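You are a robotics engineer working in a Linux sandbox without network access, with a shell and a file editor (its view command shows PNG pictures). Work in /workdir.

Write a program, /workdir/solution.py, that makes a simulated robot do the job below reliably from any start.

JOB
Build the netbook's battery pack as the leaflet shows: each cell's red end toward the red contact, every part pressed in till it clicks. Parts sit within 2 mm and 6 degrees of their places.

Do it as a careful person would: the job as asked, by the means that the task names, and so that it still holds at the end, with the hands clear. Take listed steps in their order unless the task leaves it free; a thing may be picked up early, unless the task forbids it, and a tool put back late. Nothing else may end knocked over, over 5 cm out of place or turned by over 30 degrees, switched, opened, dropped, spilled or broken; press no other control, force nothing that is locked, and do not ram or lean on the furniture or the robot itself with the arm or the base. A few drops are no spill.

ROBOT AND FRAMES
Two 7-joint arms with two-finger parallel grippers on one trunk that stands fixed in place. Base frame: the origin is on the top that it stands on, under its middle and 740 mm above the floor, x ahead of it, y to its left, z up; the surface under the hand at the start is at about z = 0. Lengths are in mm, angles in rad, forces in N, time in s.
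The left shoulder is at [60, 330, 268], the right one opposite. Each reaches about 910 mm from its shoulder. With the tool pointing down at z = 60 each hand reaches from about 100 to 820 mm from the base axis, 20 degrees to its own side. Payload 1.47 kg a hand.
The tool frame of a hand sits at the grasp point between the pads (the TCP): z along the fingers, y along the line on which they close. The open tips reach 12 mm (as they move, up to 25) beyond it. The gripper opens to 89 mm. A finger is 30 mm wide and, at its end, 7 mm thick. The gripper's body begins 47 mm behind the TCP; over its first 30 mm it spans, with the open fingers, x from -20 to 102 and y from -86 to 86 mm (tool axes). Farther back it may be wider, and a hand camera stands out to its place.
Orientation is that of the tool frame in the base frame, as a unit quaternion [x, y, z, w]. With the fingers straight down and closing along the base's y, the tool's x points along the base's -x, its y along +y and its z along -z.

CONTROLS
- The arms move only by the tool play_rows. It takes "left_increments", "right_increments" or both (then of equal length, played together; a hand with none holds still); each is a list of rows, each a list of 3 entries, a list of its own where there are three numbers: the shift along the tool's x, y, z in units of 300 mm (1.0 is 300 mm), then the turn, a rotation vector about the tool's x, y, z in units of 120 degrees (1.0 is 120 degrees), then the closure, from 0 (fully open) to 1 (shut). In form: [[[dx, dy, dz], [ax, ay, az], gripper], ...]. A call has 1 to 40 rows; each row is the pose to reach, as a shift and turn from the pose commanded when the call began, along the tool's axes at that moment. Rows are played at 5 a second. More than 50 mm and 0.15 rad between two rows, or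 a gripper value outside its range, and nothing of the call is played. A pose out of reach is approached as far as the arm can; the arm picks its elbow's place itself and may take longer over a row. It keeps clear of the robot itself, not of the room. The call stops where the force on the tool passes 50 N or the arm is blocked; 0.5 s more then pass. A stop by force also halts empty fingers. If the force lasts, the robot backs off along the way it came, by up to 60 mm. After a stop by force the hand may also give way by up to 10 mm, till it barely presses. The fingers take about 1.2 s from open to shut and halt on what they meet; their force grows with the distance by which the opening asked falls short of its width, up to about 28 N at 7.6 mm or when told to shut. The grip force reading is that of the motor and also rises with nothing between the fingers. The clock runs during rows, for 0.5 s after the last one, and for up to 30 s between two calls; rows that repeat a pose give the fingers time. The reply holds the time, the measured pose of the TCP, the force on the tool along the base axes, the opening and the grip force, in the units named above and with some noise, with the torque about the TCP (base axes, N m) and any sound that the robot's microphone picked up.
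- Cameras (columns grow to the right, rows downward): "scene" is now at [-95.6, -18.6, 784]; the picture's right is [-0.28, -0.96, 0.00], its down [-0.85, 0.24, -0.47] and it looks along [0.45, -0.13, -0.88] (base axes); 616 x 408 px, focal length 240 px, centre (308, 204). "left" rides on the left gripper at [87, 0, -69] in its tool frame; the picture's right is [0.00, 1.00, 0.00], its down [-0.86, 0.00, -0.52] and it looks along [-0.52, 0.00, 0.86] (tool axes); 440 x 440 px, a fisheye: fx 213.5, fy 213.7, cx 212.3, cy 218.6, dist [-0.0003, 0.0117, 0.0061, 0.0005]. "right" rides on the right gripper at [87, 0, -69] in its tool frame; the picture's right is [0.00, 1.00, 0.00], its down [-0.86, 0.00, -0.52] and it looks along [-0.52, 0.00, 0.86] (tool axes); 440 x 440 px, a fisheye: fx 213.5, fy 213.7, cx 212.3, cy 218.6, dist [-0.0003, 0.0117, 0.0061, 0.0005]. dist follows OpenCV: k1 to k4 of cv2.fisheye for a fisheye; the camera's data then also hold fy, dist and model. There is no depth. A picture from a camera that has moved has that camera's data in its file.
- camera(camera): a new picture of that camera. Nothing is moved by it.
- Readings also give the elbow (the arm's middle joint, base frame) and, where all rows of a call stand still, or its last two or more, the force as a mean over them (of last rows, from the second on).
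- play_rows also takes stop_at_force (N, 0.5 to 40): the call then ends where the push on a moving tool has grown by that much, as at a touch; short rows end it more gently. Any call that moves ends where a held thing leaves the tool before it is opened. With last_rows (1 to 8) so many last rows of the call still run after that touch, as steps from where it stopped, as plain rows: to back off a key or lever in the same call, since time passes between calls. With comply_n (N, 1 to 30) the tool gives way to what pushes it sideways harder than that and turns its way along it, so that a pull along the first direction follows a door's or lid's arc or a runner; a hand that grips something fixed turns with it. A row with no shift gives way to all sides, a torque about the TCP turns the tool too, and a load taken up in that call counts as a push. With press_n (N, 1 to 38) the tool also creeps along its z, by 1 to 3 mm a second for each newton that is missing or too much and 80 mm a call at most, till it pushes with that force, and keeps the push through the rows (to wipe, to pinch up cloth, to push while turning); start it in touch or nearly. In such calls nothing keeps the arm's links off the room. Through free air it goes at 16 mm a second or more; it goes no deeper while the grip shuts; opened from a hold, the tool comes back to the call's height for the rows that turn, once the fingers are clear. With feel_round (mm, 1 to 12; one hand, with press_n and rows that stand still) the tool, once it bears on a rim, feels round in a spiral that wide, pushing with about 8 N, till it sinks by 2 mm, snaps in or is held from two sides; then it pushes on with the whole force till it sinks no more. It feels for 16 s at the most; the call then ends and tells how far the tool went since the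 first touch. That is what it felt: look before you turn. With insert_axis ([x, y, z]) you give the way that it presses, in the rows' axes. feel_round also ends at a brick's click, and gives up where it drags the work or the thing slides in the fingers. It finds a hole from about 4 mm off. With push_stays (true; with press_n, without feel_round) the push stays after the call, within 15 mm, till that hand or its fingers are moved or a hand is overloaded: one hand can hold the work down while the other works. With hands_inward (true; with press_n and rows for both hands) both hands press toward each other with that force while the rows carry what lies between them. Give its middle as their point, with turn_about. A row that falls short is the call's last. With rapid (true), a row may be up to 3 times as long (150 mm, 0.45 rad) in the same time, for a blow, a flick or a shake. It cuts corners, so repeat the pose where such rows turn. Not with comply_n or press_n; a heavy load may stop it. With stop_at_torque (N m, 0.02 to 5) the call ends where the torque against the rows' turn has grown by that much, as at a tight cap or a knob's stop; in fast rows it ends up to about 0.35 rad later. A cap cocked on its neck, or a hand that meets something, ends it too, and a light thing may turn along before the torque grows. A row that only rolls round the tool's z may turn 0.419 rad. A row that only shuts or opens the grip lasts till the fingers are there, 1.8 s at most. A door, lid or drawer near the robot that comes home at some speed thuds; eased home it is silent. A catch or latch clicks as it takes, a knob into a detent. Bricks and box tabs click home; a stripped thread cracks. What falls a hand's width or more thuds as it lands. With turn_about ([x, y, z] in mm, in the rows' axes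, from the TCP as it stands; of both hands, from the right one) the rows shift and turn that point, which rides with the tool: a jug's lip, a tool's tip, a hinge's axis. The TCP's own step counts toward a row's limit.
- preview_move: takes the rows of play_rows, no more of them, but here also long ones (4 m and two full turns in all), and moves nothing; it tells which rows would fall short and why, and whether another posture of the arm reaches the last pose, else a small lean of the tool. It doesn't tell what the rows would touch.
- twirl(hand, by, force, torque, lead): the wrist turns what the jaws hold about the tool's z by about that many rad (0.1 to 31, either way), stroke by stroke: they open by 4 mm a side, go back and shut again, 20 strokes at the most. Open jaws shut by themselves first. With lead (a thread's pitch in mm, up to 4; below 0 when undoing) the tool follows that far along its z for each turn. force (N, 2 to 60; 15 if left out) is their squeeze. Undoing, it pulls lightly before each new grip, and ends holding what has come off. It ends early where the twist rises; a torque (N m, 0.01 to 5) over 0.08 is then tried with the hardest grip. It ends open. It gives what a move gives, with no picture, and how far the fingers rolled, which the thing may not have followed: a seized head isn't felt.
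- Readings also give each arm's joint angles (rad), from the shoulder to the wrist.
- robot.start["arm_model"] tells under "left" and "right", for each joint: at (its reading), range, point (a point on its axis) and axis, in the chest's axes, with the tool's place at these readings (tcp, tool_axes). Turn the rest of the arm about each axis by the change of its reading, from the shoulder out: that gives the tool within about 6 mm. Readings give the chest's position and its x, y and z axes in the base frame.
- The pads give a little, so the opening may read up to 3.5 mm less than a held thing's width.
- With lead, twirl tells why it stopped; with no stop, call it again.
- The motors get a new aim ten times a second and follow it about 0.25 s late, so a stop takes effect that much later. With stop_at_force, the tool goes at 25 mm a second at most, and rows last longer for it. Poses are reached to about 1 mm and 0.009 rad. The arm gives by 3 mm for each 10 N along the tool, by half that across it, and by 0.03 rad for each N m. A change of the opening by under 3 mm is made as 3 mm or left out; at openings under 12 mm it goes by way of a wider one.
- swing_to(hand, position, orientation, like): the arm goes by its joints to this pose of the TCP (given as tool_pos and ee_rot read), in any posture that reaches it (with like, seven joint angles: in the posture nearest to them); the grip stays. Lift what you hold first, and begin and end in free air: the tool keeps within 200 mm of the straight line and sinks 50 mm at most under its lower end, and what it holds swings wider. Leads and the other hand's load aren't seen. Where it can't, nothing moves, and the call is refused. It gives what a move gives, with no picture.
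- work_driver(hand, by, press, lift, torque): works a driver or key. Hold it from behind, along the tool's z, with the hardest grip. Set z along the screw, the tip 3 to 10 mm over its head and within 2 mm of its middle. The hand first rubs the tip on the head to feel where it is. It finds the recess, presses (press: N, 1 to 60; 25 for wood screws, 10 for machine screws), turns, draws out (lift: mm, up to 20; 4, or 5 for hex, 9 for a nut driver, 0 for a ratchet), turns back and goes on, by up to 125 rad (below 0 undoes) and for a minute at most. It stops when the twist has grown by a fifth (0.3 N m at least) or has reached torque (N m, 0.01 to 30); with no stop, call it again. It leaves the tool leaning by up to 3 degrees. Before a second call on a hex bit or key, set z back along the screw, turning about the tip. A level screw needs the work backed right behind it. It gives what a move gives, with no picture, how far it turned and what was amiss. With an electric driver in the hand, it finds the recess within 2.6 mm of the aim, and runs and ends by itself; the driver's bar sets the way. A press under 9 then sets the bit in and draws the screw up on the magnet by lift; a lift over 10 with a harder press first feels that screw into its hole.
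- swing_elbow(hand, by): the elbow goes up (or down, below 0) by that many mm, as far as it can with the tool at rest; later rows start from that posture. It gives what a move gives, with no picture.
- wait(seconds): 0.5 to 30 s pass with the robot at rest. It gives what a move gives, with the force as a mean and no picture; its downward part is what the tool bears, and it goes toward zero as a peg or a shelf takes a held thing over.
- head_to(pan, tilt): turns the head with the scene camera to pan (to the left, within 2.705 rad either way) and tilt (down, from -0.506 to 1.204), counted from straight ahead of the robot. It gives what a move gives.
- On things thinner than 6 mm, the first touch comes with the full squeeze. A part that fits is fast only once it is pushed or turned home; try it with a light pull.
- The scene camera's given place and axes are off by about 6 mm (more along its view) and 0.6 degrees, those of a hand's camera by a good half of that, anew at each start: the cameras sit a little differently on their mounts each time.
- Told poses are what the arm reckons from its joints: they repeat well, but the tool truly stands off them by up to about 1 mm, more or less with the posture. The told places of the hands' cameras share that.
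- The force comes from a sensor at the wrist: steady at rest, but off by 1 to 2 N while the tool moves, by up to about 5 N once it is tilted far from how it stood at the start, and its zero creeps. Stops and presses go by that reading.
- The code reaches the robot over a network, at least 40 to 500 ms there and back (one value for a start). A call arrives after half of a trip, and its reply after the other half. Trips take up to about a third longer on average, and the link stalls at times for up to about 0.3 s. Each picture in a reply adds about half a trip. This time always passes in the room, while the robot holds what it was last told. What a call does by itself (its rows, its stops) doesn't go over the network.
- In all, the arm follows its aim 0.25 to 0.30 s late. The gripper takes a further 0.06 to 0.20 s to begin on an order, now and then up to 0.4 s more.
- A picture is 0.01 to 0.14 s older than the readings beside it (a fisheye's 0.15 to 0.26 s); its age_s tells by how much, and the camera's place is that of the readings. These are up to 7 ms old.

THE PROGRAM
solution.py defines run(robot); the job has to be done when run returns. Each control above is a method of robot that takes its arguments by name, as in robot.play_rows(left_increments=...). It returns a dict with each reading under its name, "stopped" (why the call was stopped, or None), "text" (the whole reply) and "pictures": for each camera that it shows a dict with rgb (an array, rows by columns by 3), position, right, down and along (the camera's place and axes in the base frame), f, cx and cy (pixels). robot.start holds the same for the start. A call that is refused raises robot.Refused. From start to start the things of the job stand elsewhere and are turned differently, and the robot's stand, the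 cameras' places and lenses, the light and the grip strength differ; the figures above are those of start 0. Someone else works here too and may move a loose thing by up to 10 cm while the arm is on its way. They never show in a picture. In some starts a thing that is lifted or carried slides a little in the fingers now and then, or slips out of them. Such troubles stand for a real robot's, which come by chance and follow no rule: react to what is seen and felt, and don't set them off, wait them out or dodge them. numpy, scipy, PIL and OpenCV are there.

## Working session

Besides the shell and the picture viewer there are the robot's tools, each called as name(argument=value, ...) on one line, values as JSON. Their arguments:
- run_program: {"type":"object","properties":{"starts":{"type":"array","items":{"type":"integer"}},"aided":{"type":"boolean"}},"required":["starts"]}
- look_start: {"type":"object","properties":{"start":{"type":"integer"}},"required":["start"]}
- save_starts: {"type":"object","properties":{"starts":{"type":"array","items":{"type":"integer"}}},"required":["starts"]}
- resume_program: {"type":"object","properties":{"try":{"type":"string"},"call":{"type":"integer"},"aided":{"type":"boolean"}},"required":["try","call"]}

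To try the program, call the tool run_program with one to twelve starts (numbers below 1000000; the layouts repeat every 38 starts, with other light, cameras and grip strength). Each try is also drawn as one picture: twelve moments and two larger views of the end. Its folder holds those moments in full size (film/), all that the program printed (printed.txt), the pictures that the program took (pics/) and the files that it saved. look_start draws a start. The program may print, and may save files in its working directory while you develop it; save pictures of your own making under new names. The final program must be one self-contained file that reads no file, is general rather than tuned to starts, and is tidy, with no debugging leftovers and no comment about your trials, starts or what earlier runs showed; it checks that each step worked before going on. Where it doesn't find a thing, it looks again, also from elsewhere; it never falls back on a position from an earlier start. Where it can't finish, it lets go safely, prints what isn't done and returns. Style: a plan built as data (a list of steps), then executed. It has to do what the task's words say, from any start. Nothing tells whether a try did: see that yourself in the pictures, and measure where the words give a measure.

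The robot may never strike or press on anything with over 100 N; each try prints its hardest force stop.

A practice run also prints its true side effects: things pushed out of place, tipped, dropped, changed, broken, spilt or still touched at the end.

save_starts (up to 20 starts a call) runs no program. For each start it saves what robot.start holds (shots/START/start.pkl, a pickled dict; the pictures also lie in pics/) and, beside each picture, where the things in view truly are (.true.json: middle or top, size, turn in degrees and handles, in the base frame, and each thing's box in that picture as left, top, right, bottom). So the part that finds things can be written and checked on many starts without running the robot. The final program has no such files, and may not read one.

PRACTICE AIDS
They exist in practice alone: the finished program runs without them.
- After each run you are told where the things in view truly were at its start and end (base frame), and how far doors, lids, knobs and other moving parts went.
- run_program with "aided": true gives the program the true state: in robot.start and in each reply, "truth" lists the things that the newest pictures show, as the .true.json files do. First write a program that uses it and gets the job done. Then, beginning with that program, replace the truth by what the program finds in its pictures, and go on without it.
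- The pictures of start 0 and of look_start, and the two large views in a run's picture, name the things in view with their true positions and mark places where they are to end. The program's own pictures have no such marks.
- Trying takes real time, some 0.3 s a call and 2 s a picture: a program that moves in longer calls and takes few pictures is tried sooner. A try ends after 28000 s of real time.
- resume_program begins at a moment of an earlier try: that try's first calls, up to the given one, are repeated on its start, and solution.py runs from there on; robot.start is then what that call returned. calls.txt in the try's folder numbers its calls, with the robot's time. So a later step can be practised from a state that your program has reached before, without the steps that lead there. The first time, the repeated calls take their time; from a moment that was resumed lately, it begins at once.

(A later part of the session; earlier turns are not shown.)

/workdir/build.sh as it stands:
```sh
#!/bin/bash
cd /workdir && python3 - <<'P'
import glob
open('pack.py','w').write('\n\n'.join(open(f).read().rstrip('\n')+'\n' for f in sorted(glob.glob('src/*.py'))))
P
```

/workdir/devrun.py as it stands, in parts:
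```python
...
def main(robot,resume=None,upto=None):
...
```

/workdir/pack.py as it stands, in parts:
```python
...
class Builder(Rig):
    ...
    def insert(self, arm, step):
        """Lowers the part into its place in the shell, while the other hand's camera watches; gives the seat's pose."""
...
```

```bash
cd /workdir && cat src/10* src/20* src/40*
```

```text
"""Builds the netbook's battery pack.

Poses are 4x4 matrices in the robot's base frame, in mm. A box is the matrix that maps the cube
[-1, 1]^3 onto it, so that it can be carried along by a pose like any other frame.
"""
import itertools
from contextlib import suppress
from dataclasses import dataclass
from functools import cache

import cv2
import numpy as np
from numpy import radians
from numpy.linalg import inv, norm
from scipy.spatial import ConvexHull
from scipy.spatial.transform import Rotation

X, Y, Z = np.eye(3)


class Setback(Exception):
    """Something did not go as planned; the step may be tried again."""


class Refusal(Setback):
    """The robot has refused a call."""


# ---------------------------------------------------------------------------------- geometry

def pose(shift=(0, 0, 0), turn=(0, 0, 0)):
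    """Poses from shifts and rotation vectors."""
    shift, turn = np.broadcast_arrays(np.asarray(shift, float), np.asarray(turn, float))
    out = np.tile(np.eye(4), shift.shape[:-1] + (1, 1))
    out[..., :3, :3] = Rotation.from_rotvec(turn.reshape(-1, 3).copy()).as_matrix().reshape(shift.shape + (3,))
    out[..., :3, 3] = shift
    return out


def spin(axis, degrees):
    return pose(turn=np.multiply.outer(radians(degrees), axis))


def frame(x, z, at=(0, 0, 0)):
    """Poses whose z axis lies along z, and whose x axis lies as near to x as it can."""
    x, z, at = np.broadcast_arrays(x, unit(z), at)
    y = unit(np.cross(z, x))
    out = pose(at)
    out[..., :3, :3] = np.stack([np.cross(y, z), y, z], -1)
    return out


def unit(v):
    return v / np.maximum(norm(v, axis=-1, keepdims=True), 1e-9)


def place(T):
    return T[..., :3, 3]


def carry(T, points):
    return points @ T[:3, :3].T + T[:3, 3]


def turn_of(T):
    return Rotation.from_matrix(T[:3, :3]).as_rotvec()


def offset(a, b):
    """The shift and the turn, along the base's axes, that take pose a to pose b."""
    return np.r_[place(b) - place(a), turn_of(b @ inv(a))]


def moved(T, by):
    """Pose T after such a shift and turn."""
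    return pose(place(T) + by[:3], by[3:]) @ pose(-place(T)) @ T


def box(x0, x1, y0, y1, z0, z1):
    out = np.diag([abs(x1 - x0) / 2, abs(y1 - y0) / 2, abs(z1 - z0) / 2, 1])
    out[:3, 3] = (x0 + x1) / 2, (y0 + y1) / 2, (z0 + z1) / 2
    return out


def block(size, at=(0, 0, 0)):
    return pose(at) @ np.diag([*np.divide(size, 2), 1])


def corners(b):
    return carry(b, np.array(list(itertools.product((-1., 1.), repeat=3))))


def clearance(a, b, enough=20.):
    """The least gap between the boxes a (..., n) and b (..., m), counted up to `enough`."""
    size_a, size_b = norm(a[..., :3, :3], axis=-2), norm(b[..., :3, :3], axis=-2)
    axes_a, axes_b = a[..., :3, :3] / size_a[..., None, :], b[..., :3, :3] / size_b[..., None, :]
    apart = place(a)[..., :, None, :] - place(b)[..., None, :, :]
    local = np.einsum('...nmi,...mij->...nmj', apart, axes_b)
    gap = norm(np.maximum(abs(local) - size_b[..., None, :, :], 0), axis=-1) - norm(size_a, axis=-1)[..., None]
    near = np.nonzero(gap < enough)
    ea, eb = (np.broadcast_to(e, gap.shape + (3, 3))[near].swapaxes(1, 2)
              for e in (a[..., :, None, :3, :3], b[..., None, :, :3, :3]))
    ways = unit(np.concatenate([ea, eb, np.cross(ea[:, :, None], eb[:, None]).reshape(-1, 9, 3)], 1))
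    spans = abs(ways @ np.concatenate([ea, eb], 1).swapaxes(1, 2)).sum(-1)
    splits = abs(ways @ apart[near][..., None])[..., 0] - spans
    gap[near] = np.where(spans > 1e-3, splits, -np.inf).max(-1)
    return np.minimum(gap.min((-1, -2)), enough)


def crosses(starts, ends, boxes):
    """Which of the line segments pass through one of the boxes."""
    into = inv(boxes)
    a, b = (np.einsum('mij,...j->...mi', into[:, :3, :3], p) + into[:, :3, 3] for p in (starts, ends))
    way = np.where(abs(b - a) < 1e-9, 1e-9, b - a)
    low, high = (-1 - a) / way, (1 - a) / way
    enter, leave = np.minimum(low, high).max(-1), np.maximum(low, high).min(-1)
    return ((enter < leave) & (leave > 0) & (enter < 1)).any(-1)


def ramp(value, low, high):
    return np.clip((value - low) / (high - low), 0, 1)
# ------------------------------------------------------------------------------------ things

def dots(xs, ys, zs):
    return np.array(list(itertools.product(xs, ys, zs)), float)


def rod(length, radius):
    return np.array([carry(spin(X, a), np.array([s * length / 2, radius, 0])) for a in range(0, 360, 15) for s in (1, -1)])


@dataclass(eq=False)
class Mark:
    """What tells a part from itself turned by `flip`: points that have a colour, unless `screen` hides them."""
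    flip: np.ndarray
    colour: str
    points: np.ndarray
    screen: tuple = ()


@dataclass(eq=False)
class Kind:
    """A kind of part. Its x axis runs along it, y goes through its faces, and z is up once it is seated."""
    name: str
    size: tuple
    depth: float            # how far below its top the finger tips hold it for seating
    turns: np.ndarray       # the turns that leave it as it is
    shape: dict             # its colours, each with the corners of the convex pieces that have it
    blind: tuple = ()       # boxes that hide those pieces from the sides where they have another colour
    mark: Mark = None

    @property
    def box(self):
        return block(self.size)

    @property
    def thin(self):
        return self.size[1] < 10


def contact(colour):
    strips = [corners(box(-17.5, 17.5, s * 2.1, s * 2.15, -4.5, 4.5)) for s in (1, -1)]
    return Kind(f'{colour} contact', (41, 5, 19), 5, spin(Z, [0, 180]),
                {colour: [corners(block((41, 4.2, 19)))], 'grey': strips}, [block((40, 3.8, 18))])


BLACK, RED, LINK = contact('black'), contact('red'), contact('yellow')
CIRCUIT = Kind('protection board', (110, 7, 19), 7, spin(Z, [0]),
               {'circuit': [corners(box(-55, 55, 3.4, 3.5, -9.5, 9.5))],
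                'lacquer': [corners(box(-55, 55, 0.5, 3.1, -9.5, 9.5))],
                'white': [corners(box(36, 52, -3.5, 0, 9.7, 9.8))]},
               [box(-70, 70, 3.2, 3.3, -25, 10.5), box(33, 55, -6, 3, 9.6, 9.65)],
               Mark(spin(Y, 180), 'white', dots((39, 44, 49), (-2.5, -1.5), (8,)), [box(-55, 55, 0.5, 3.5, -9, 9)]))
CONNECTOR = Kind('blade connector', (34, 7, 19), 7, spin(Z, [0, 180]), {'blue': [corners(block((34, 7, 19)))]}, (),
                 Mark(spin(Y, 180), 'blue', dots(range(-12, 13), (-3.5, 3.5), (-4, -7)), [block((34, 6, 19))]))
CELL = Kind('cell', (65, 18, 18), 12, spin(X, np.arange(0, 360, 15)), {'cell': [rod(65, 9)]},
            [box(s * 32.6, s * 32.7, -15, 15, -15, 15) for s in (1, -1)],
            Mark(spin(Z, 180), 'red', dots((24, 26, 28), (0,), (0,))))
LID = Kind('lid', (232, 58, 14), 10, spin(Z, [0]), {'grey': [corners(box(-116, 116, -29, 29, 6.9, 7))]}, (),
           Mark(spin(Z, 180), 'grey', dots(range(68, 95, 2), (-8, -3, 2, 7), (7,))))


@dataclass(eq=False)
class Thing:
    kind: Kind
    pose: np.ndarray
    seated: bool = False

    @property
    def box(self):
        return self.pose @ self.kind.box


# The fixtures and the furniture, in the frame of the work board: on the table, under the board's middle.
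BOARD_TOP = 12.
BOARD = box(-150, 150, -380, 380, 0, BOARD_TOP)
NEST_MIDDLE = pose((-10, 0, 0))
NEST = NEST_MIDDLE @ np.array([box(s * 30, s * 37.7, -45.1, 45.1, 12, 20) for s in (1, -1)]
                              + [box(-22.1, 22.1, s * 117, s * 124.7, 12, 20) for s in (1, -1)])
HOLDERS = np.array([block((47.4, 12.8, 9), (75, y, 16.5)) for y in (170, 220, 270, 320)]
                   + [block((14.4, 117.4, 8.6), (-15, 245, 16.3)), block((14.4, 41.4, 8.6), (-85, 245, 16.3))])
CRADLES = np.array([block((20.6, 51.4, 8), (x, y, 16)) for x in (85, 10, -65) for y in (-195, -299.5)])
ROOM = np.array([box(-900, 900, -1500, 1500, -100, 0), BOARD,
                 box(380, 500, -1500, 1500, 0, 1500), box(-900, 900, 628, 700, 0, 1500),  # the walls
                 box(-900, 900, -900, -630, 0, 280)])                                  # the next bench
LEAF = spin(Y, 20) @ box(0, 0.1, -210, 210, 0, 282)     # the leaflet's face, from the middle of its foot
LEAFLET = np.array([pose((93, 0, 0)) @ spin(Z, turn) @ pose((-93, 0, 0)) @ spin(Y, 20) @ box(-3, 3, -215, 215, 0, 285)
                    for turn in (0, 180)])
POLE = np.array([box(-100, 80, -35, 35, 0, 125), box(-130, 0, -30, 30, 0, 900)])
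STRAYS = box(-900, 900, -900, 900, 0, 32)     # where a thing may lie that someone has moved
SHELL = np.array([box(-29.2, 29.2, -116, 116, 12, 23)]
                 + [box(-25, 25, s * 110.5, s * 113.7, 12, 33.2) for s in (1, -1)])


def tops(boxes):
    """The top faces of upright boxes, as thin convex pieces."""
    return [corners(b @ box(-1, 1, -1, 1, 0.98, 1)) for b in boxes]


class Bench:
    """What is known of the scene."""

    def __init__(self):
        self.board = self.shell = self.leaflet = None
        self.things = []

    def furniture(self):
        """The table, the work board, and what stands round them."""
        return np.array([*self.board @ ROOM, *self.leaflet @ LEAFLET, *POLE])

    def clutter(self, but=()):
        """Everything that stands on the table or the work board."""
        loose = [t.box for t in self.things if t not in but]
        return np.array([*self.board @ np.concatenate([HOLDERS, CRADLES, NEST]), *self.shell @ SHELL, *loose])

    def boxes(self, but=()):
        return np.concatenate([self.furniture(), self.clutter(but)])

    def loose(self, kind):
        return [thing for thing in self.things if thing.kind is kind and not thing.seated]

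    def ground(self, points):
        """The height of the shell, the work board or the table under the points."""
        return np.max([(b[2, 3] + b[2, 2]) * (abs(carry(inv(b), points)[..., :2]) < 1).all(-1)
                       for b in (self.board @ BOARD, self.shell @ SHELL[0])], 0)

    def region(self, middle, reach):
        """The part of the table round a point in which things can lie: (x0, x1, y0, y1)."""
        x, y = middle[:2]
        return max(x - reach, 20), min(x + reach, self.board[0, 3] + 350), y - reach, y + reach


# -------------------------------------------------------------------------------------- arms

OPEN = 89.
PAD = 30.
LINKS = np.array([box(-60, 60, -65, 100, -190, 50), box(-48, 48, -50, 115, -48, 200),  # from the shoulder,
                  box(-45, 97, -72, 45, 190, 338), box(-65, 97, -102, 42, 248, 470),    # the arm stretched up
                  box(-65, 15, -88, 42, 460, 678), box(-140, 15, -50, 50, 585, 735)])


def tip(width):
    """How far the finger tips reach beyond the TCP at this opening."""
    return np.sqrt(55 ** 2 - (width / 2 - 9) ** 2) - 29.6


def gripper(width):
    """The gripper as boxes in the tool frame; the first four are the fingers."""
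    y, z = width / 2, tip(width)
    side = [(7, 0, 6), (12.5, 6, 48), (32, 38, 62), (54, 54, 92)]
    fingers = [box(-PAD / 2, PAD / 2, s * y, s * (y + out), z - a, z - b) for out, a, b in side for s in (1, -1)]
    return np.array(fingers + [box(-38, 38, -52, 52, -150, -45), box(-58, -33, -20, 20, -123, -85),
                               box(30, 110, -22, 22, -105, -60)])


PALM = gripper(OPEN)[8:]


class Arm:
    """One arm: its kinematics, its readings and its elementary moves."""

    def __init__(self, side, start, call):
        self.side, self.call, model = side, call, start['arm_model'][side]
        chest = frame(start['chest axes'][0], start['chest axes'][2], start['chest position'])
        self.limits, self.reference = np.array(model['range']), np.array(model['at'])
        self.pivots, self.axes = carry(chest, np.array(model['point'])), unit(model['axis'] @ chest[:3, :3].T)
        self.twists = np.zeros((7, 4, 4))
        self.twists[:, :3, :3] = np.cross(np.eye(3), self.axes[:, None])
        self.twists[:, :3, 3] = np.cross(self.pivots, self.axes)
        self.tool = chest @ frame(model['tool_axes'][0], model['tool_axes'][2], model['tcp'])
        self.shoulder = self.pivots[1]
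        self.sign = np.sign(self.shoulder[1])
        self.sense = np.sign(self.axes[0, 2])     # the left arm is the mirror image of the right one
        self.links = inv(self.chain(np.zeros(7))[:6]) @ pose(self.shoulder) @ np.diag([1, self.sense, 1, 1]) @ LINKS
        self.parking = frame(X, -Z, self.shoulder + (270, 0, 160))
        self.load = self.held = None    # the thing in the fingers, and its pose in the tool's frame
        self.read(start)
        self.mount = Guess(inv(self.pose) @ told_place(start['pictures'][side]), (2.5, 2.5, 6, 0.35, 0.35, 0.35))
        self.asked, self.trail = self.width, []     # the opening last asked for, the postures swung from

    def read(self, reply):
        self.pose = pose(reply[self.side + '_tool_pos'], Rotation.from_quat(reply[self.side + '_ee_rot']).as_rotvec())
        self.joints, self.force, self.torque, self.width = (
            np.array(reply[f'{self.side}_{name}']) for name in ('joint angles', 'ft_force', 'wrist_torque', 'width'))

    def chain(self, joints):
        """How each link has moved from where it is in the arm's model."""
        angle = (joints - self.reference)[..., None, None]
        out = np.eye(4) + np.sin(angle) * self.twists + (1 - np.cos(angle)) * (self.twists @ self.twists)
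        for i in range(1, 7):
            out[..., i, :, :] = out[..., i - 1, :, :] @ out[..., i, :, :]
        return out

    def tcp(self, joints):
        return self.chain(joints)[..., 6, :, :] @ self.tool

    def body(self, joints, hand):
        """The boxes of the links, followed by the boxes `hand`, which are given in the tool frame."""
        chain = self.chain(joints)
        return np.concatenate([chain[..., :6, :, :] @ self.links, chain[..., 6:, :, :] @ self.tool @ hand], -3)

    def solve(self, targets, seeds):
        """Joint angles that reach the targets, with the third joint as in the seeds; NaN where there are none."""
        joints = np.array(np.broadcast_to(seeds, np.broadcast_shapes(targets.shape[:-2] + (7,), seeds.shape)))
        free = [0, 1, 3, 4, 5]
        for _ in range(14):
            chain = self.chain(joints)
            tcp, links = chain[..., 6, :, :] @ self.tool, chain[..., free, :, :]
            axes, pivots = ((links[..., :3, :3] @ v[free, :, None])[..., 0] for v in (self.axes, self.pivots))
            levers = place(tcp)[..., None, :] - pivots - place(links)
            rates = np.concatenate([np.cross(axes, levers) / 300, np.cross(axes, tcp[..., None, :3, 2])], -1)
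            miss = np.concatenate([place(targets - tcp) / 300, (targets - tcp)[..., :3, 2]], -1)
            step = np.linalg.solve(rates @ rates.swapaxes(-1, -2) + 1e-3 * np.eye(5), rates @ miss[..., None])[..., 0]
            joints[..., free] += step / np.maximum(1, abs(step).max(-1, keepdims=True) / 0.5)
        left = inv(self.tcp(joints)) @ targets
        joints[..., 6] += np.arctan2(left[..., 1, 0], left[..., 0, 0]) * np.sign(self.axes[6] @ self.tool[:3, 2])
        joints = (joints + np.pi) % (2 * np.pi) - np.pi
        within = (joints > self.limits[:, 0] + 0.15) & (joints < self.limits[:, 1] - 0.15)
        joints[(norm(miss, axis=-1) > 0.005) | ~within.all(-1)] = np.nan
        return joints

    def postures(self, targets, near):
        """For each target a few postures and how awkward each of them is, coming from the joints `near`."""
        wrist = place(targets) - 240 * targets[:, :3, 2] - self.shoulder
        seeds = np.array([[-third, 0.2, third, 1.7, fifth, 1.3 if abs(fifth) < 2 else -0.8, 0]
                          for third in (0, 0.7, -0.7) for fifth in (0, 1.4, -1.4, 2.5, -2.5)])
        seeds = seeds + np.outer(self.sense * np.arctan2(wrist[:, 1], wrist[:, 0]), np.eye(7)[0])[:, None]
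        joints = self.solve(targets[:, None], seeds)
        cost = (joints[..., 2] ** 2 + 0.15 * joints[..., 4] ** 2 + 3 * ramp(abs(joints[..., 5]), 0.5, 0) + (joints[..., 5] < 0)
                + 3 * ramp(abs(joints[..., 6]), 2.4, 3) + 3 * ramp(joints[..., 3], 2.65, 3)
                + 0.3 * abs(joints - near).max(-1))
        return joints, np.nan_to_num(cost, nan=np.inf)

    def hand(self):
        """The gripper and what it holds, as boxes in the tool frame."""
        own = gripper(self.width)
        return np.concatenate([own, [self.held @ self.load.kind.box]]) if self.load else own

    def boxes(self):
        return self.body(self.joints, self.hand())

    def swing(self, joints, target):
        self.trail.append(self.joints)
        reply = self.call('swing_to', hand=self.side, position=place(target).tolist(), like=joints.tolist(),
                          orientation=Rotation.from_matrix(target[:3, :3]).as_quat().tolist())
        if reply['stopped']:
            raise Setback(f'the {self.side} arm was stopped: {reply["stopped"]}')

    def slide(self, target, step=25., feel=None):
        """Moves in a straight line. With `feel` (N) it ends at a touch; tells whether it got there."""
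        by = offset(self.pose, target)
        count = int(np.clip(np.ceil(max(norm(by[:3]) / step, norm(by[3:]) / 0.1)), 1, 40))
        steps = [inv(self.pose) @ moved(self.pose, by * (k + 1) / count) for k in range(count)]
        rows = [[(place(s) / 300).tolist(), (turn_of(s) / radians(120)).tolist(),
                 float(np.clip(1 - self.asked / OPEN, 0, 1))] for s in steps]
        reply = self.call('play_rows', **{self.side + '_increments': rows}, **({'stop_at_force': feel} if feel else {}))
        return not reply['stopped']

    def settle(self, target):
        """Moves to a pose nearby, and corrects what is left of the way; small moves overshoot, so by halves."""
        self.slide(target, feel=6)
        for _ in range(2):
            left = offset(self.pose, target)
            if norm(left[:2]) > 0.5 or norm(left[3:]) > 0.015:
                self.slide(moved(self.pose, left / 2), feel=6)

    def grip(self, width):
        self.asked = width
        self.slide(self.pose)

    def grasp(self):
        return Grip(inv(self.held), abs(self.held[1, :3]) @ self.load.kind.size, 0)

    def release(self, gap):
        """Opens the fingers by `gap` on each side; gives the thing that they held."""
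        thing, width, self.load = self.load, self.grasp().width, None
        self.grip(width + 2 * gap)
        return thing

    def withdraw(self, distance):
        self.slide(self.pose @ pose(-distance * Z), step=12)
```

```bash
cd /workdir && cat src/30*; cat ed.py mos.py off.py
```

```text
# ------------------------------------------------------------------------------------ seeing

MAT = np.array([60., 95., 72.])
COLOURS = {     # how like each colour a pixel is, from its warmth, its greenness and its lightness
    'green': lambda warm, green, light: ramp(green, 0.03, 0.1) * ramp(warm, 0.15, 0.05),
    'grey': lambda warm, green, light: ramp(np.hypot(green, warm / 2), 0.11, 0.05) * ramp(light, 50, 130),
    'white': lambda warm, green, light: ramp(np.hypot(green, warm / 3), 0.12, 0.07) * ramp(light, 60, 200),
    'black': lambda warm, green, light: ramp(green, 0.11, 0.05) * ramp(light, 110, 45),
    'red': lambda warm, green, light: ramp(warm, 0.12, 0.3) * ramp(green, -0.04, -0.12),
    'yellow': lambda warm, green, light: ramp(warm, 0.14, 0.3) * ramp(green, 0, 0.05),
    'blue': lambda warm, green, light: ramp(warm, -0.14, -0.3) * ramp(green, -0.14, -0.09),
    'cell': lambda warm, green, light: ramp(green, 0, -0.11),
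    'lacquer': lambda warm, green, light: ramp(green, 0.15, 0.2) * ramp(warm, 0.08, 0.03),
    'circuit': lambda warm, green, light: cv2.morphologyEx(
        ramp(green - 0.7 * warm, 0.155, 0.125) * ramp(green, 0.04, 0.075) * ramp(warm, 0.1, 0.05),
        cv2.MORPH_OPEN, np.ones((3, 3))),
}


@dataclass(eq=False)
class Guess:
    """A pose known only roughly, to within `slack` (mm along, then degrees about its own axes).

    If it is the pose of something that can be seen, `shape` and `blind` are those of its kind."""
    pose: np.ndarray
    slack: tuple
    shape: dict = None
    blind: tuple = ()

    def __post_init__(self):
        self.prior = self.pose


class Shot:
    """A picture, and the place from which it was taken."""

    def __init__(self, picture, told, mount, cover):
        self.picture, self.told, self.mount, self.cover = picture, told, mount, cover
        self.wobble = Guess(np.eye(4), (0.4, 0.4, 0.4, 0.1, 0.1, 0.1))
        rgb = picture['rgb'].astype(np.float32)
        red, green, blue = rgb.transpose(2, 0, 1)
        mat = rgb[(green > 1.25 * red) & (green > 1.1 * blue) & (green > 30)]
        self.rgb = rgb * np.float32(MAT / np.median(mat, 0) if len(mat) > 1000 else 1)
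        red, green, blue = cv2.GaussianBlur(self.rgb, (0, 0), 0.6).transpose(2, 0, 1)
        total = red + green + blue + 6
        self.tones = (red - blue) / total, (green - (red + blue) / 2) / total, total / 3
        self.maps = {}

    @property
    def camera(self):
        return self.told @ self.mount.pose @ self.wobble.pose

    def likeness(self, colour):
        if colour not in self.maps:
            self.maps[colour] = COLOURS[colour](*self.tones).astype(np.float32)
        return self.maps[colour]

    def project(self, points):
        lens, local = self.picture, carry(inv(self.camera), points)
        if 'dist' in lens:
            angle = np.arctan2(norm(local[..., :2], axis=-1), local[..., 2])[..., None]
            flat = unit(local[..., :2]) * angle * np.polyval([*lens['dist'][::-1], 1], angle ** 2)
        else:
            flat = local[..., :2] / np.maximum(local[..., 2:], 1)
        return flat * (lens['f'], lens.get('fy', lens['f'])) + (lens['cx'], lens['cy'])

    def sees(self, points, cover=()):
        pixels, size = self.project(points), np.array(self.rgb.shape[1::-1])
        seen = ((pixels > 5) & (pixels < size - 6)).all(-1)
        if 'dist' in self.picture:
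            seen &= norm(pixels - size / 2, axis=-1) < 0.5 * size[0]
        seen[seen] = ~crosses(points[seen], place(self.camera), np.array([*self.cover, *cover]))
        return seen

    @staticmethod
    def sample(image, pixels):
        return cv2.remap(image, pixels.astype(np.float32), None, cv2.INTER_LINEAR, borderMode=cv2.BORDER_REPLICATE)

    def outline(self, body, colour, cover):
        """Points on the visible outline of a body's pieces of one colour, and for each the direction that leads out of it."""
        eye, points, normals, cones = place(self.camera), [np.zeros((0, 3))], [np.zeros((0, 3))], []
        blind = [body.pose @ b for b in body.blind]
        for piece in body.shape[colour]:
            vertices = np.vstack([carry(body.pose, piece), eye])
            if blind and crosses(vertices[:-1], eye, np.array(blind)).all():
                continue
            hull = ConvexHull(vertices)
            facing = (hull.simplices == len(piece)).any(1)
            cones.append(hull.equations[facing])
            for (a, b, _), plane in zip(vertices[np.sort(hull.simplices[facing])], cones[-1]):
                count = int(min(norm(b - a) / 2, 40)) + 1
                points.append(a + np.outer((np.arange(count) + 0.5) / count, b - a))
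                normals.append(np.tile(plane[:3], (count, 1)))
        points, normals = np.vstack(points), np.vstack(normals)
        beside = points + 1.5 * normals
        free = self.sees(beside, cover) & self.sees(points, [*cover, *blind])
        for cone in cones:
            free &= (beside @ cone[:, :3].T + cone[:, 3]).max(1) > 0
        return points[free], normals[free]

    def edges(self, colour, points, normals, reach):
        """How far (mm) outward of each point the colour ends, how clear that edge is, and a pixel's size there."""
        pixels = self.project(points)
        way = self.project(points + normals) - pixels
        grain = 1 / norm(way, axis=1)
        span = int(2 * (reach / np.median(grain) + 1))
        steps = np.arange(-span - 6, span + 7) / 2
        line = pixels[:, None] + unit(way)[:, None] * steps[:, None]
        like, rgb = self.sample(self.likeness(colour), line), self.sample(self.rgb, line)
        fall = cv2.filter2D(like, -1, np.array([[1, 1, 1, 1, 1, 0, 0, 0, -1, -1, -1, -1, -1]]) / 5)[:, 6:-6]
        change = cv2.filter2D(rgb, -1, np.array([[1, 2, 2, 0, -2, -2, -1]]) / 5)[:, 6:-6]
        if colour not in ('grey', 'black'):     # a change of shade alone counts for little
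            hue = unit(np.einsum('nt,ntc->nc', like, rgb))[:, None]
            change = change - 0.85 * hue * (change * hue).sum(-1, keepdims=True)
        change = norm(change, axis=-1)
        steps, rows = steps[6:-6], np.arange(len(points))
        score = np.maximum(fall, 0) * np.sqrt(change) * np.exp(-(2 * steps / span) ** 2)
        near = abs(steps - steps[score.argmax(1), None]) <= 1.5
        peak = np.maximum(change * near - 0.7 * (change * near).max(1, keepdims=True), 0) + 1e-6 * near
        return peak @ steps / peak.sum(1) * grain, np.maximum(fall[rows, score.argmax(1)], 0), grain


def adjust(bodies, shots, cover, reaches=(5, 3, 1.5, 1, 1), lenses=()):
    """Moves the bodies and the `lenses` till the outlines lie on the edges in the pictures."""
    guesses = [*bodies, *lenses]
    slots = {guess: slice(6 * i, 6 * i + 6) for i, guess in enumerate(guesses)}
    stiffness = np.concatenate([np.r_[g.slack[:3], radians(g.slack[3:])] for g in guesses]) ** -2.
    for reach in reaches:
        matrix = np.diag(stiffness)
        pull = stiffness * np.concatenate([offset(np.eye(4), inv(g.pose) @ g.prior) for g in guesses])
        for body, colour, shot in ((b, c, s) for b in bodies for c in b.shape for s in shots):
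            points, normals = shot.outline(body, colour, cover)
            if len(points) < 3:
                continue
            miss, clear, grain = shot.edges(colour, points, normals, reach)
            rates = np.zeros((len(points), len(pull)))
            for guess, at in ((body, body.pose), (shot.mount, shot.camera), (shot.wobble, shot.camera)):
                if guess in slots:
                    way = normals @ at[:3, :3] * (1 if guess is body else -1)
                    rates[:, slots[guess]] = np.hstack([way, np.cross(carry(inv(at), points), way)])
            weights = clear ** 2 / grain ** 2 / (1 + (miss / (0.4 * reach * np.maximum(1, grain))) ** 2)
            matrix += rates.T * weights @ rates
            pull += rates.T * weights @ miss
        step = np.linalg.solve(matrix, pull)
        for guess, slot in slots.items():
            guess.pose = guess.pose @ pose(*step[slot].reshape(2, 3))


def support(body, shots, cover):
    """How well the pictures bear out a body's outline, from 0 to 1."""
    total, weight = 0., 5.
    for colour, shot in itertools.product(body.shape, shots):
        points, normals = shot.outline(body, colour, cover)
        if len(points) >= 3:
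            miss, clear, grain = shot.edges(colour, points, normals, 1.5)
            total += (clear / (1 + (miss / grain) ** 2) / grain).sum()
            weight += (1 / grain).sum()
    return total / weight


def rectangles(view, size, band, turns):
    """For each pixel of a view, how well a rectangle fits there, and at which of the turns it fits best."""
    half = int(norm(size) / 2 + band) + 1
    along, across = np.mgrid[-half:half + 1, -half:half + 1]
    scores = []
    for turn in radians(turns):
        depth = np.minimum(size[0] / 2 - abs(along * np.cos(turn) + across * np.sin(turn)),
                           size[1] / 2 - abs(across * np.cos(turn) - along * np.sin(turn)))
        inside, outside = (depth > 0) & (depth < band), (depth < 0) & (depth > -band)
        scores.append(cv2.filter2D(view, -1, np.float32(inside / inside.sum() - outside / outside.sum())))
    return np.max(scores, 0), turns[np.argmax(scores, 0)]


def told_place(picture):
    return frame(picture['right'], picture['along'], picture['position'])


def find_board(picture):
    """The work board's pose, roughly, or None."""
    shot = Shot(picture, told_place(picture), Guess(np.eye(4), ()), [])
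    points = dots(np.arange(-50, 800, 5), np.arange(-800, 800, 5), [BOARD_TOP]).reshape(170, 320, 3)
    view = shot.sample(shot.likeness('green'), shot.project(points))
    scores, turns = rectangles(view, 2 * BOARD.diagonal()[:2] / 5, 5, np.arange(-20, 21, 2))
    best = np.unravel_index(scores.argmax(), scores.shape)
    return pose(points[best] * (1, 1, 0)) @ spin(Z, turns[best]) if scores[best] > 0.2 else None


def sightings(kind, shot, bench, region, cover):
    """Yields (score, place, turn) for what may be a part of this kind, within a region (x0, x1, y0, y1)."""
    length, width, height = sorted(kind.size, reverse=True)
    grain = 1.5 if width < 30 else 3
    xs, ys = (np.arange(low - length / 2, high + length / 2, grain) for low, high in np.reshape(region, (2, 2)))
    points = np.stack(np.meshgrid(xs, ys, 0., indexing='ij'), -1)[:, :, 0]
    points[..., 2] = bench.ground(points) + (height / 2 if kind is CELL else height)
    coarse = points[::3, ::3]
    steep = unit(place(shot.camera) - coarse)[..., 2] > 0.55
    steep[steep] = shot.sees(coarse[steep], cover)
    if not steep.any():
        return []
    seen = steep.repeat(3, 0).repeat(3, 1)[:len(xs), :len(ys)]
    window = np.ix_(seen.any(1), seen.any(0))
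    points, seen = points[window], seen[window]
    view = shot.sample(shot.likeness(next(iter(kind.shape))), shot.project(points)) * np.float32(seen)
    scores, turns = rectangles(view, np.array([length, width]) / grain, 7 / grain if kind is CIRCUIT else 4.5 / grain,
                               np.arange(0, 180, min(12, 600 / length)))
    peaks = (scores == cv2.dilate(scores, np.ones((9, 9)))) & (scores > 0.2)
    return zip(scores[peaks], points[peaks], turns[peaks])


def rests(kind, spot, turn, eye, bench):
    """The ways in which a part may rest that was seen at this spot: lying, leaning or standing."""
    lying = spin(Z, turn) @ (spin(X, 90) if kind.thin else np.eye(4))
    ground, height = bench.ground(spot), min(kind.size)
    ways = [(lying, ground + height / 2, (5, 0.3, 5, 0.7, 10, 0.7) if kind.thin else (5, 5, 0.3, 0.7, 0.7, 10))]
    ways += [(lying @ spin(X, roll), (ground + BOARD_TOP + height) / 2, (5, 5, 5, 20 if kind.thin else 0.1, 20, 20))
             for roll in ((0, 35, -35) if kind.thin else (0,))]
    if kind.thin:
        ways.append((spin(Z, turn), ground + kind.size[2] / 2, (5, 5, 0.3, 0.7, 0.7, 10)))
    return [(pose(eye + (spot - eye) * (z - eye[2]) / (spot[2] - eye[2])) @ way, slack) for way, z, slack in ways]


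def berths(kind, bench):
    """The poses that a part has in the holders that are made for it."""
    if kind is CELL:
        return [(bench.board @ pose((*c[:2, 3], 26)) @ spin(Z, 90), (5, 0.5, 0.3, 0.1, 1, 1)) for c in CRADLES]
    return [(bench.board @ pose((*h[:2, 3], 24.5)) @ spin(Z, turn + 90 * (h[1, 1] > h[0, 0])), (1, 1, 0.3, 3, 1, 2))
            for h in HOLDERS if abs(2 * h.diagonal()[:2].max() - kind.size[0] - 7) < 2 for turn in (0, 180)]


def orient(kind, at, shots, cover):
    """The pose of a part, turned round if its mark says so, and how sure that is (0 to 1)."""
    if not kind.mark:
        return at, 1.
    ways, shares = (at, at @ kind.mark.flip), []
    for way in ways:
        points, hidden = carry(way, kind.mark.points), [*cover, *(way @ b for b in kind.mark.screen)]
        likes = [shot.sample(shot.likeness(kind.mark.colour), shot.project(points)[None])[0][shot.sees(points, hidden)]
                 for shot in shots]
        shares.append(np.mean([like.mean() for like in likes if len(like) > 1] or np.nan))
    lead = np.subtract(*np.nan_to_num(shares, nan=0.4))
    return ways[int(lead < 0)], abs(lead)


def sag(at, shot):
    """How far (mm) a contact's metal strip lies below the middle of its face; it is 0.25 mm nearer to the foot."""
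    face, steps, middles = 2.1 * np.sign(carry(inv(at), place(shot.camera))[1]), np.arange(-2, 2.01, 0.1), []
    for half, xs, tint in ((9.3, np.arange(-18, 18.1, 0.5), (1, -0.7, 0)),      # the mat has none of this tint
                           (4.35, np.r_[-16.5:-14:0.5, -6:6:0.5, 14.5:17:0.5], (0, 0, 1))):
        lines = [carry(at, dots(xs, [face], side * (half + steps))).reshape(len(xs), -1, 3) for side in (1, -1)]
        fall = -np.gradient([shot.sample(shot.rgb, shot.project(line)).mean(0) @ tint for line in lines], axis=1)
        fall *= np.sign(fall.sum())
        peak = np.maximum(fall - 0.3 * fall.max(1, keepdims=True), 0) + 1e-9
        middles.append(np.subtract(*(peak @ steps / peak.sum(1))) / 2)
    return middles[0] - middles[1]


def find(kind, shots, bench, region, known, count=1, starts=()):
    """The parts of a kind that the pictures show in a region, apart from the `known` things: (support, thing)."""
    cover = bench.clutter([t for t in bench.things if t not in known])
    tall = np.array([*bench.furniture()[2:], bench.shell @ block((60, 234, 80 if kind is LID else 1)),
                     *(t.box for t in known)])
    seen = sorted(((*s, shot) for shot in shots for s in sightings(kind, shot, bench, region, tall)), key=lambda s: -s[0])
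    starts = [*((start, (5, 5, 5, 0.1 if kind is CELL else 10, 10, 10)) for start in starts),
              *(b for b in berths(kind, bench) if (np.reshape(region, (2, 2)) - b[0][:2, 3:]).prod(1).max() < 0)]
    tried = []
    for _, spot, turn, shot in seen:
        if len(tried) < 2 * count + 2 and all(norm(spot - other) > 8 for other in tried):
            tried.append(spot)
            starts += rests(kind, spot, turn, place(shot.camera), bench)
    found = []
    for start, slack in starts:
        guess = Guess(start, slack, kind.shape, kind.blind)
        views = [s for s in shots if unit(place(s.camera - start))[2] > 0.55 and s.sees(place(start)[None])[0]]
        views = sorted(views, key=lambda s: norm(place(s.camera - start)))[:4]
        near = cover[norm(place(cover - start), axis=1) < 250]
        adjust([guess], views, near, (6, 4, 3, 2, 1))
        thing, score = Thing(kind, orient(kind, guess.pose, views, near)[0]), support(guess, views, near)
        if min(slack[:3]) > 1:      # nothing has kept it on the ground: it should rest on something
            gaps = sorted(abs(clearance(thing.box[None], under, 5)) for under in (*(bench.board @ ROOM[:2])[:, None], cover))
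            score *= 0.95 - 0.04 * (gaps[0] + gaps[1])
        found.append((score, thing))
    best = []
    for score, thing in sorted(found, key=lambda f: -f[0]):
        if all(clearance(thing.box[None], other.box[None]) > -3 for other in [*known, *(b[1] for b in best)]):
            best.append((score, thing))
    return [b for b in best[:count] if b[0] > 0.2]


def calibrate(shots, board):
    """Finds the cameras' places on the hands from their pictures of the fixtures; gives the board's pose."""
    mounts = list({shot.mount: 0 for shot in shots})
    guess = Guess(board, (20, 20, 0.01, 0.01, 0.01, 2), {'green': tops([BOARD])})
    adjust([guess], shots, (), (35, 25, 15, 10, 6, 4), mounts)
    guess.shape['grey'] = tops([*NEST_MIDDLE @ SHELL, *NEST, *HOLDERS])
    adjust([guess], shots, (), (6, 4, 3, 2), mounts)
    adjust([guess], shots, (), (1.5, 1, 1), mounts + [shot.wobble for shot in shots])
    return guess.pose, support(guess, shots, ())


def find_leaflet(shots, board):
    """The pose of the leaflet, which stands somewhere behind the work board."""
    guesses = [Guess(board @ pose((175, y, 0)), (10, 30, 0.01, 0.01, 0.01, 2), {'white': [corners(LEAF)]})
               for y in range(-90, 91, 30)]
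    for guess in guesses:
        adjust([guess], shots, (), (20, 12, 8, 4, 2))
    return max(guesses, key=lambda guess: support(guess, shots, ())).pose
def sub(f,a,b):
    f=[x for x in __import__('glob').glob('src/*.py')+__import__('glob').glob('*.py') if x.startswith(('src/'+f,f))][0]
    s=open(f).read(); assert s.count(a)>=1,(f,a); open(f,'w').write(s.replace(a,b,1))
import cv2,glob,sys,numpy as np
fs=[f for p in sys.argv[2:] for f in sorted(glob.glob(p))]; tiles=[]
for f in fs:
    im=cv2.imread(f)
    for i in range(0,im.shape[1],im.shape[0]):
        t=cv2.resize(im[:,i:i+im.shape[0]],(400,400)); cv2.putText(t,'/'.join(f.split('/')[-2:])[:-4].replace('start',''),(3,14),0,.45,(255,255,255),1); tiles.append(t)
n=int(sys.argv[1]); tiles+=[np.zeros_like(tiles[0])]*(-len(tiles)%n)
cv2.imwrite('/tmp/a.png',np.vstack([np.hstack(tiles[i:i+n]) for i in range(0,len(tiles),n)]))
"offline: builder on a kinematic robot from a saved state"
import pickle,numpy as np,time
from pack import *
from fake import Fake
np.set_printoptions(suppress=True,linewidth=200,precision=2)
KINDS={k.name:k for k in (LID,CELL,CONNECTOR,LINK,RED,BLACK,CIRCUIT)}
def load(f,arms=None):
    st=pickle.load(open(f,'rb')); fk=Fake(0); fk.start=st['start']; fk.A={n:Arm(n,fk.start,None) for n in('left','right')}
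    b=Builder(fk); B=b.bench; B.board,B.shell,B.leaflet=st['board'],st['shell'],st['leaflet']; B.things=[Thing(KINDS[n],p,s) for n,p,s in st['things']]
    for a,(m,p),(l,h,g,k),(T,j,w) in zip(b.arms,st['mounts'],st['hold'],arms or st['arms']):
        a.mount.pose,a.mount.prior=m,p; a.load=l and Thing(KINDS[l],np.eye(4)); a.held,a.grasped,a.asked=h,g,k
        for x in (a,fk.A[a.side]): x.joints=np.array(j); x.pose=a.tcp(x.joints) if T is None else T; x.width=w
    return b
```

```bash
cd /workdir && ./build.sh && cat > solution.py <<'E'
import sys; sys.path.insert(0,'/workdir')
import devrun
def run(robot): devrun.main(robot)
E
ls runs | tail -5
```

```text
022_start46
022_start49
022_start51
022_start57
022_start73
```

run_program(starts=[2,3,4,40], aided=true)

```text
start 2: the program ran to its end; ended at 1325 s after 758 calls; force stops 0; side effects: none; picture: runs/023_start2/film.png
truly, at the start (base frame, mm): black contact middle [416.0, 148.0, 15.0], turned -106.0 degrees; link contact middle [358.0, 137.0, 15.0], turned -21.0 degrees; link contact middle [417.0, 248.0, 15.0], turned -108.0 degrees; red contact middle [325.0, 293.0, 15.0], turned -157.0 degrees; lithium cell middle [424.0, -240.0, 26.0], turned -90.0 degrees; lithium cell middle [392.0, -313.0, 21.0], turned 118.0 degrees; lithium cell middle [349.0, -240.0, 26.0], turned -90.0 degrees; lithium cell middle [488.0, -394.0, 21.0], turned 151.0 degrees; lithium cell middle [175.0, -166.0, 9.0], turned -83.0 degrees; lithium cell middle [227.0, -402.0, 21.0], turned 9.0 degrees; protection board middle [440.0, 203.0, 15.0], turned 5.0 degrees; blade connector middle [264.0, -27.0, 15.0], turned -37.0 degrees; battery lid middle [440.0, -45.0, 19.0], turned -90.0 degrees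; battery shell middle [330.0, -45.0, 23.0], turned -90.0 degrees; green work board middle [340.0, -45.0, 10.0], turned -90.0 degrees; battery leaflet middle [605.0, -45.0, 133.0], turned -90.0 degrees
truly, at the end (base frame, mm): black contact middle [336.0, 62.0, 24.0], turned -90.0 degrees; link contact middle [346.0, -115.0, 21.0], turned -180.0 degrees; link contact middle [336.0, -10.0, 24.0], turned 90.0 degrees; red contact middle [336.0, -153.0, 24.0], turned 90.0 degrees; lithium cell middle [424.0, -240.0, 26.0], turned -90.0 degrees; lithium cell middle [392.0, -313.0, 21.0], turned 118.0 degrees; lithium cell middle [349.0, -240.0, 26.0], turned -90.0 degrees; lithium cell middle [488.0, -394.0, 21.0], turned 151.0 degrees; lithium cell middle [175.0, -166.0, 9.0], turned -83.0 degrees; lithium cell middle [227.0, -402.0, 21.0], turned 9.0 degrees; protection board middle [308.0, -20.0, 24.0], turned -90.0 degrees; blade connector middle [308.0, -117.0, 24.0], turned -89.0 degrees; battery lid middle [440.0, -45.0, 19.0], turned -90.0 degrees
protection board: pressed in
blade connector: the blade connector slipped out of the right hand
blade connector: pressed in
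black contact: pressed in
red contact: pressed in
left link: the yellow contact slipped out of the right hand
left link: there is no room for the fingers at the yellow contact
left link: the fingers met something beside the yellow contact
left link: there is no room for the fingers at the yellow contact
left link: pressed in
right link: there is no room for the fingers at the yellow contact
right link: there is no room for the fingers at the yellow contact
right link: the fingers met something beside the yellow contact
right link: there is no room for the fingers at the yellow contact
right link: the fingers met something beside the yellow contact
right link: there is no room for the fingers at the yellow contact
right link: there is no room for the fingers at the yellow contact
right link: there is no room for the fingers at the yellow contact
right link: there is no room for the fingers at the yellow contact
right link: there is no room for the fingers at the yellow contact
right link: there is no room for the fingers at the yellow contact
right link: there is no room for the fingers at the yellow contact
not done: right link, left back cell, middle back cell, right back cell, left front cell, middle front cell, right front cell, lid

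start 3: the program ran to its end; ended at 1252 s after 762 calls; force stops 0; side effects: none; picture: runs/023_start3/film.png
truly, at the start (base frame, mm): black contact middle [247.0, 58.0, 15.0], turned -81.0 degrees; link contact middle [239.0, 116.0, 15.0], turned -116.0 degrees; link contact middle [353.0, 301.0, 3.0], turned -103.0 degrees; red contact middle [299.0, 240.0, 15.0], turned 154.0 degrees; lithium cell middle [330.0, -267.0, 21.0], turned 81.0 degrees; lithium cell middle [471.0, -398.0, 9.0], turned 83.0 degrees; lithium cell middle [299.0, -290.0, 26.0], turned -90.0 degrees; lithium cell middle [333.0, -379.0, 21.0], turned -47.0 degrees; lithium cell middle [116.0, -153.0, 16.0], turned 1.0 degrees; lithium cell middle [183.0, -213.0, 21.0], turned 177.0 degrees; protection board middle [378.0, 206.0, 15.0], turned 14.0 degrees; blade connector middle [191.0, -5.0, 15.0], turned 43.0 degrees; battery lid middle [374.0, -76.0, 19.0], turned 88.0 degrees; battery leaflet middle [565.0, -83.0, 133.0], turned -91.0 degrees; battery shell middle [280.0, -95.0, 23.0], turned -90.0 degrees; green work board middle [290.0, -95.0, 10.0], turned -90.0 degrees
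truly, at the end (base frame, mm): black contact middle [286.0, 12.0, 24.0], turned -90.0 degrees; link contact middle [286.0, -131.0, 24.0], turned 90.0 degrees; link contact middle [286.0, -59.0, 24.0], turned -90.0 degrees; red contact middle [286.0, -202.0, 24.0], turned 90.0 degrees; lithium cell middle [275.0, -95.0, 23.0], turned -90.0 degrees; lithium cell middle [297.0, -23.0, 23.0], turned -90.0 degrees; lithium cell middle [275.0, -166.0, 23.0], turned -90.0 degrees; lithium cell middle [275.0, -23.0, 23.0], turned -90.0 degrees; lithium cell middle [297.0, -166.0, 23.0], turned -90.0 degrees; lithium cell middle [297.0, -95.0, 23.0], turned -90.0 degrees; battery lid middle [281.0, -95.0, 29.0], turned -90.0 degrees
protection board: pressed in
blade connector: pressed in
black contact: pressed in
red contact: pressed in
left link: pressed in
right link: the fingers missed the yellow contact
right link: the yellow contact slipped out of the right hand
right link: pressed in
left back cell: pressed in
middle back cell: pressed in
right back cell: pressed in
left front cell: pressed in
middle front cell: pressed in
right front cell: pressed in
lid: pressed in

start 4: the program ran to its end; ended at 307 s after 194 calls; force stops 0; side effects: pack plug is still touched; picture: runs/023_start4/film.png
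truly, at the start (base frame, mm): black contact middle [461.0, 106.0, 15.0], turned -76.0 degrees; link contact middle [470.0, 173.0, 15.0], turned -51.0 degrees; link contact middle [378.0, 234.0, 15.0], turned 130.0 degrees; red contact middle [304.0, 245.0, 15.0], turned -170.0 degrees; lithium cell middle [416.0, -202.0, 21.0], turned -4.0 degrees; lithium cell middle [313.0, -356.0, 21.0], turned 88.0 degrees; lithium cell middle [349.0, -240.0, 26.0], turned -90.0 degrees; lithium cell middle [411.0, -454.0, 9.0], turned -4.0 degrees; lithium cell middle [193.0, -180.0, 21.0], turned -109.0 degrees; lithium cell middle [208.0, -371.0, 21.0], turned 117.0 degrees; protection board middle [339.0, 331.0, 15.0], turned -8.0 degrees; blade connector middle [176.0, 95.0, 3.0], turned -95.0 degrees; battery lid middle [440.0, -45.0, 19.0], turned -90.0 degrees; battery shell middle [330.0, -45.0, 23.0], turned -90.0 degrees; green work board middle [340.0, -45.0, 10.0], turned -90.0 degrees; battery leaflet middle [615.0, -49.0, 133.0], turned -90.0 degrees
truly, at the end (base frame, mm): black contact middle [461.0, 106.0, 15.0], turned -76.0 degrees; link contact middle [470.0, 173.0, 15.0], turned -51.0 degrees; link contact middle [378.0, 234.0, 15.0], turned 131.0 degrees; red contact middle [304.0, 245.0, 15.0], turned -169.0 degrees; lithium cell middle [416.0, -202.0, 21.0], turned -4.0 degrees; lithium cell middle [313.0, -356.0, 21.0], turned 88.0 degrees; lithium cell middle [349.0, -240.0, 26.0], turned -90.0 degrees; lithium cell middle [411.0, -454.0, 9.0], turned -4.0 degrees; lithium cell middle [193.0, -180.0, 21.0], turned -109.0 degrees; lithium cell middle [208.0, -371.0, 21.0], turned 117.0 degrees; protection board middle [308.0, -20.0, 24.0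], turned -90.0 degrees; blade connector middle [329.0, 330.0, 396.0], turned 0.0 degrees; battery lid middle [440.0, -45.0, 19.0], turned -90.0 degrees
protection board: pressed in
blade connector: the blade connector slipped out of the right hand
blade connector: the fingers missed the blade connector
blade connector: the right arm cannot make way
blade connector: the right arm cannot make way
blade connector: the right arm cannot make way
blade connector: the right arm cannot make way
blade connector: the right arm cannot make way
blade connector: the right arm cannot make way
not done: blade connector, black contact, red contact, left link, right link, left back cell, middle back cell, right back cell, left front cell, middle front cell, right front cell, lid

start 40: the program ran to its end; ended at 1317 s after 928 calls; force stops 0; side effects: none; picture: runs/023_start40/film.png
truly, at the start (base frame, mm): black contact middle [416.0, 148.0, 15.0], turned -106.0 degrees; link contact middle [358.0, 137.0, 15.0], turned -21.0 degrees; link contact middle [417.0, 248.0, 15.0], turned -108.0 degrees; red contact middle [325.0, 293.0, 15.0], turned -157.0 degrees; lithium cell middle [424.0, -240.0, 26.0], turned -90.0 degrees; lithium cell middle [392.0, -313.0, 21.0], turned 118.0 degrees; lithium cell middle [349.0, -240.0, 26.0], turned -90.0 degrees; lithium cell middle [488.0, -394.0, 21.0], turned 151.0 degrees; lithium cell middle [175.0, -166.0, 9.0], turned -83.0 degrees; lithium cell middle [227.0, -402.0, 21.0], turned 9.0 degrees; protection board middle [440.0, 203.0, 15.0], turned 5.0 degrees; blade connector middle [264.0, -27.0, 15.0], turned -37.0 degrees; battery lid middle [440.0, -45.0, 19.0], turned -90.0 degrees; battery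 leaflet middle [605.0, -45.0, 133.0], turned -90.0 degrees; battery shell middle [330.0, -45.0, 23.0], turned -90.0 degrees; green work board middle [340.0, -45.0, 10.0], turned -90.0 degrees
truly, at the end (base frame, mm): black contact middle [335.0, 63.0, 24.0], turned -89.0 degrees; link contact middle [336.0, -9.0, 24.0], turned -89.0 degrees; link contact middle [336.0, -80.0, 24.0], turned -90.0 degrees; red contact middle [336.0, -152.0, 24.0], turned -90.0 degrees; lithium cell middle [347.0, -116.0, 23.0], turned -90.0 degrees; lithium cell middle [347.0, -45.0, 23.0], turned -90.0 degrees; lithium cell middle [325.0, -116.0, 23.0], turned -89.0 degrees; lithium cell middle [347.0, 27.0, 23.0], turned -90.0 degrees; battery lid middle [330.0, -45.0, 29.0], turned -90.0 degrees
protection board: pressed in
blade connector: pressed in
black contact: pressed in
red contact: the fingers missed the red contact
red contact: the fingers missed the red contact
red contact: the red contact slipped out of the right hand
red contact: pressed in
left link: pressed in
right link: pressed in
left back cell: the cell has been moved
left back cell: pressed in
middle back cell: pressed in
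right back cell: the cell does not go into its place
right back cell: pressed in
left front cell: pressed in
middle front cell: pressed in
right front cell: pressed in
lid: pressed in
```

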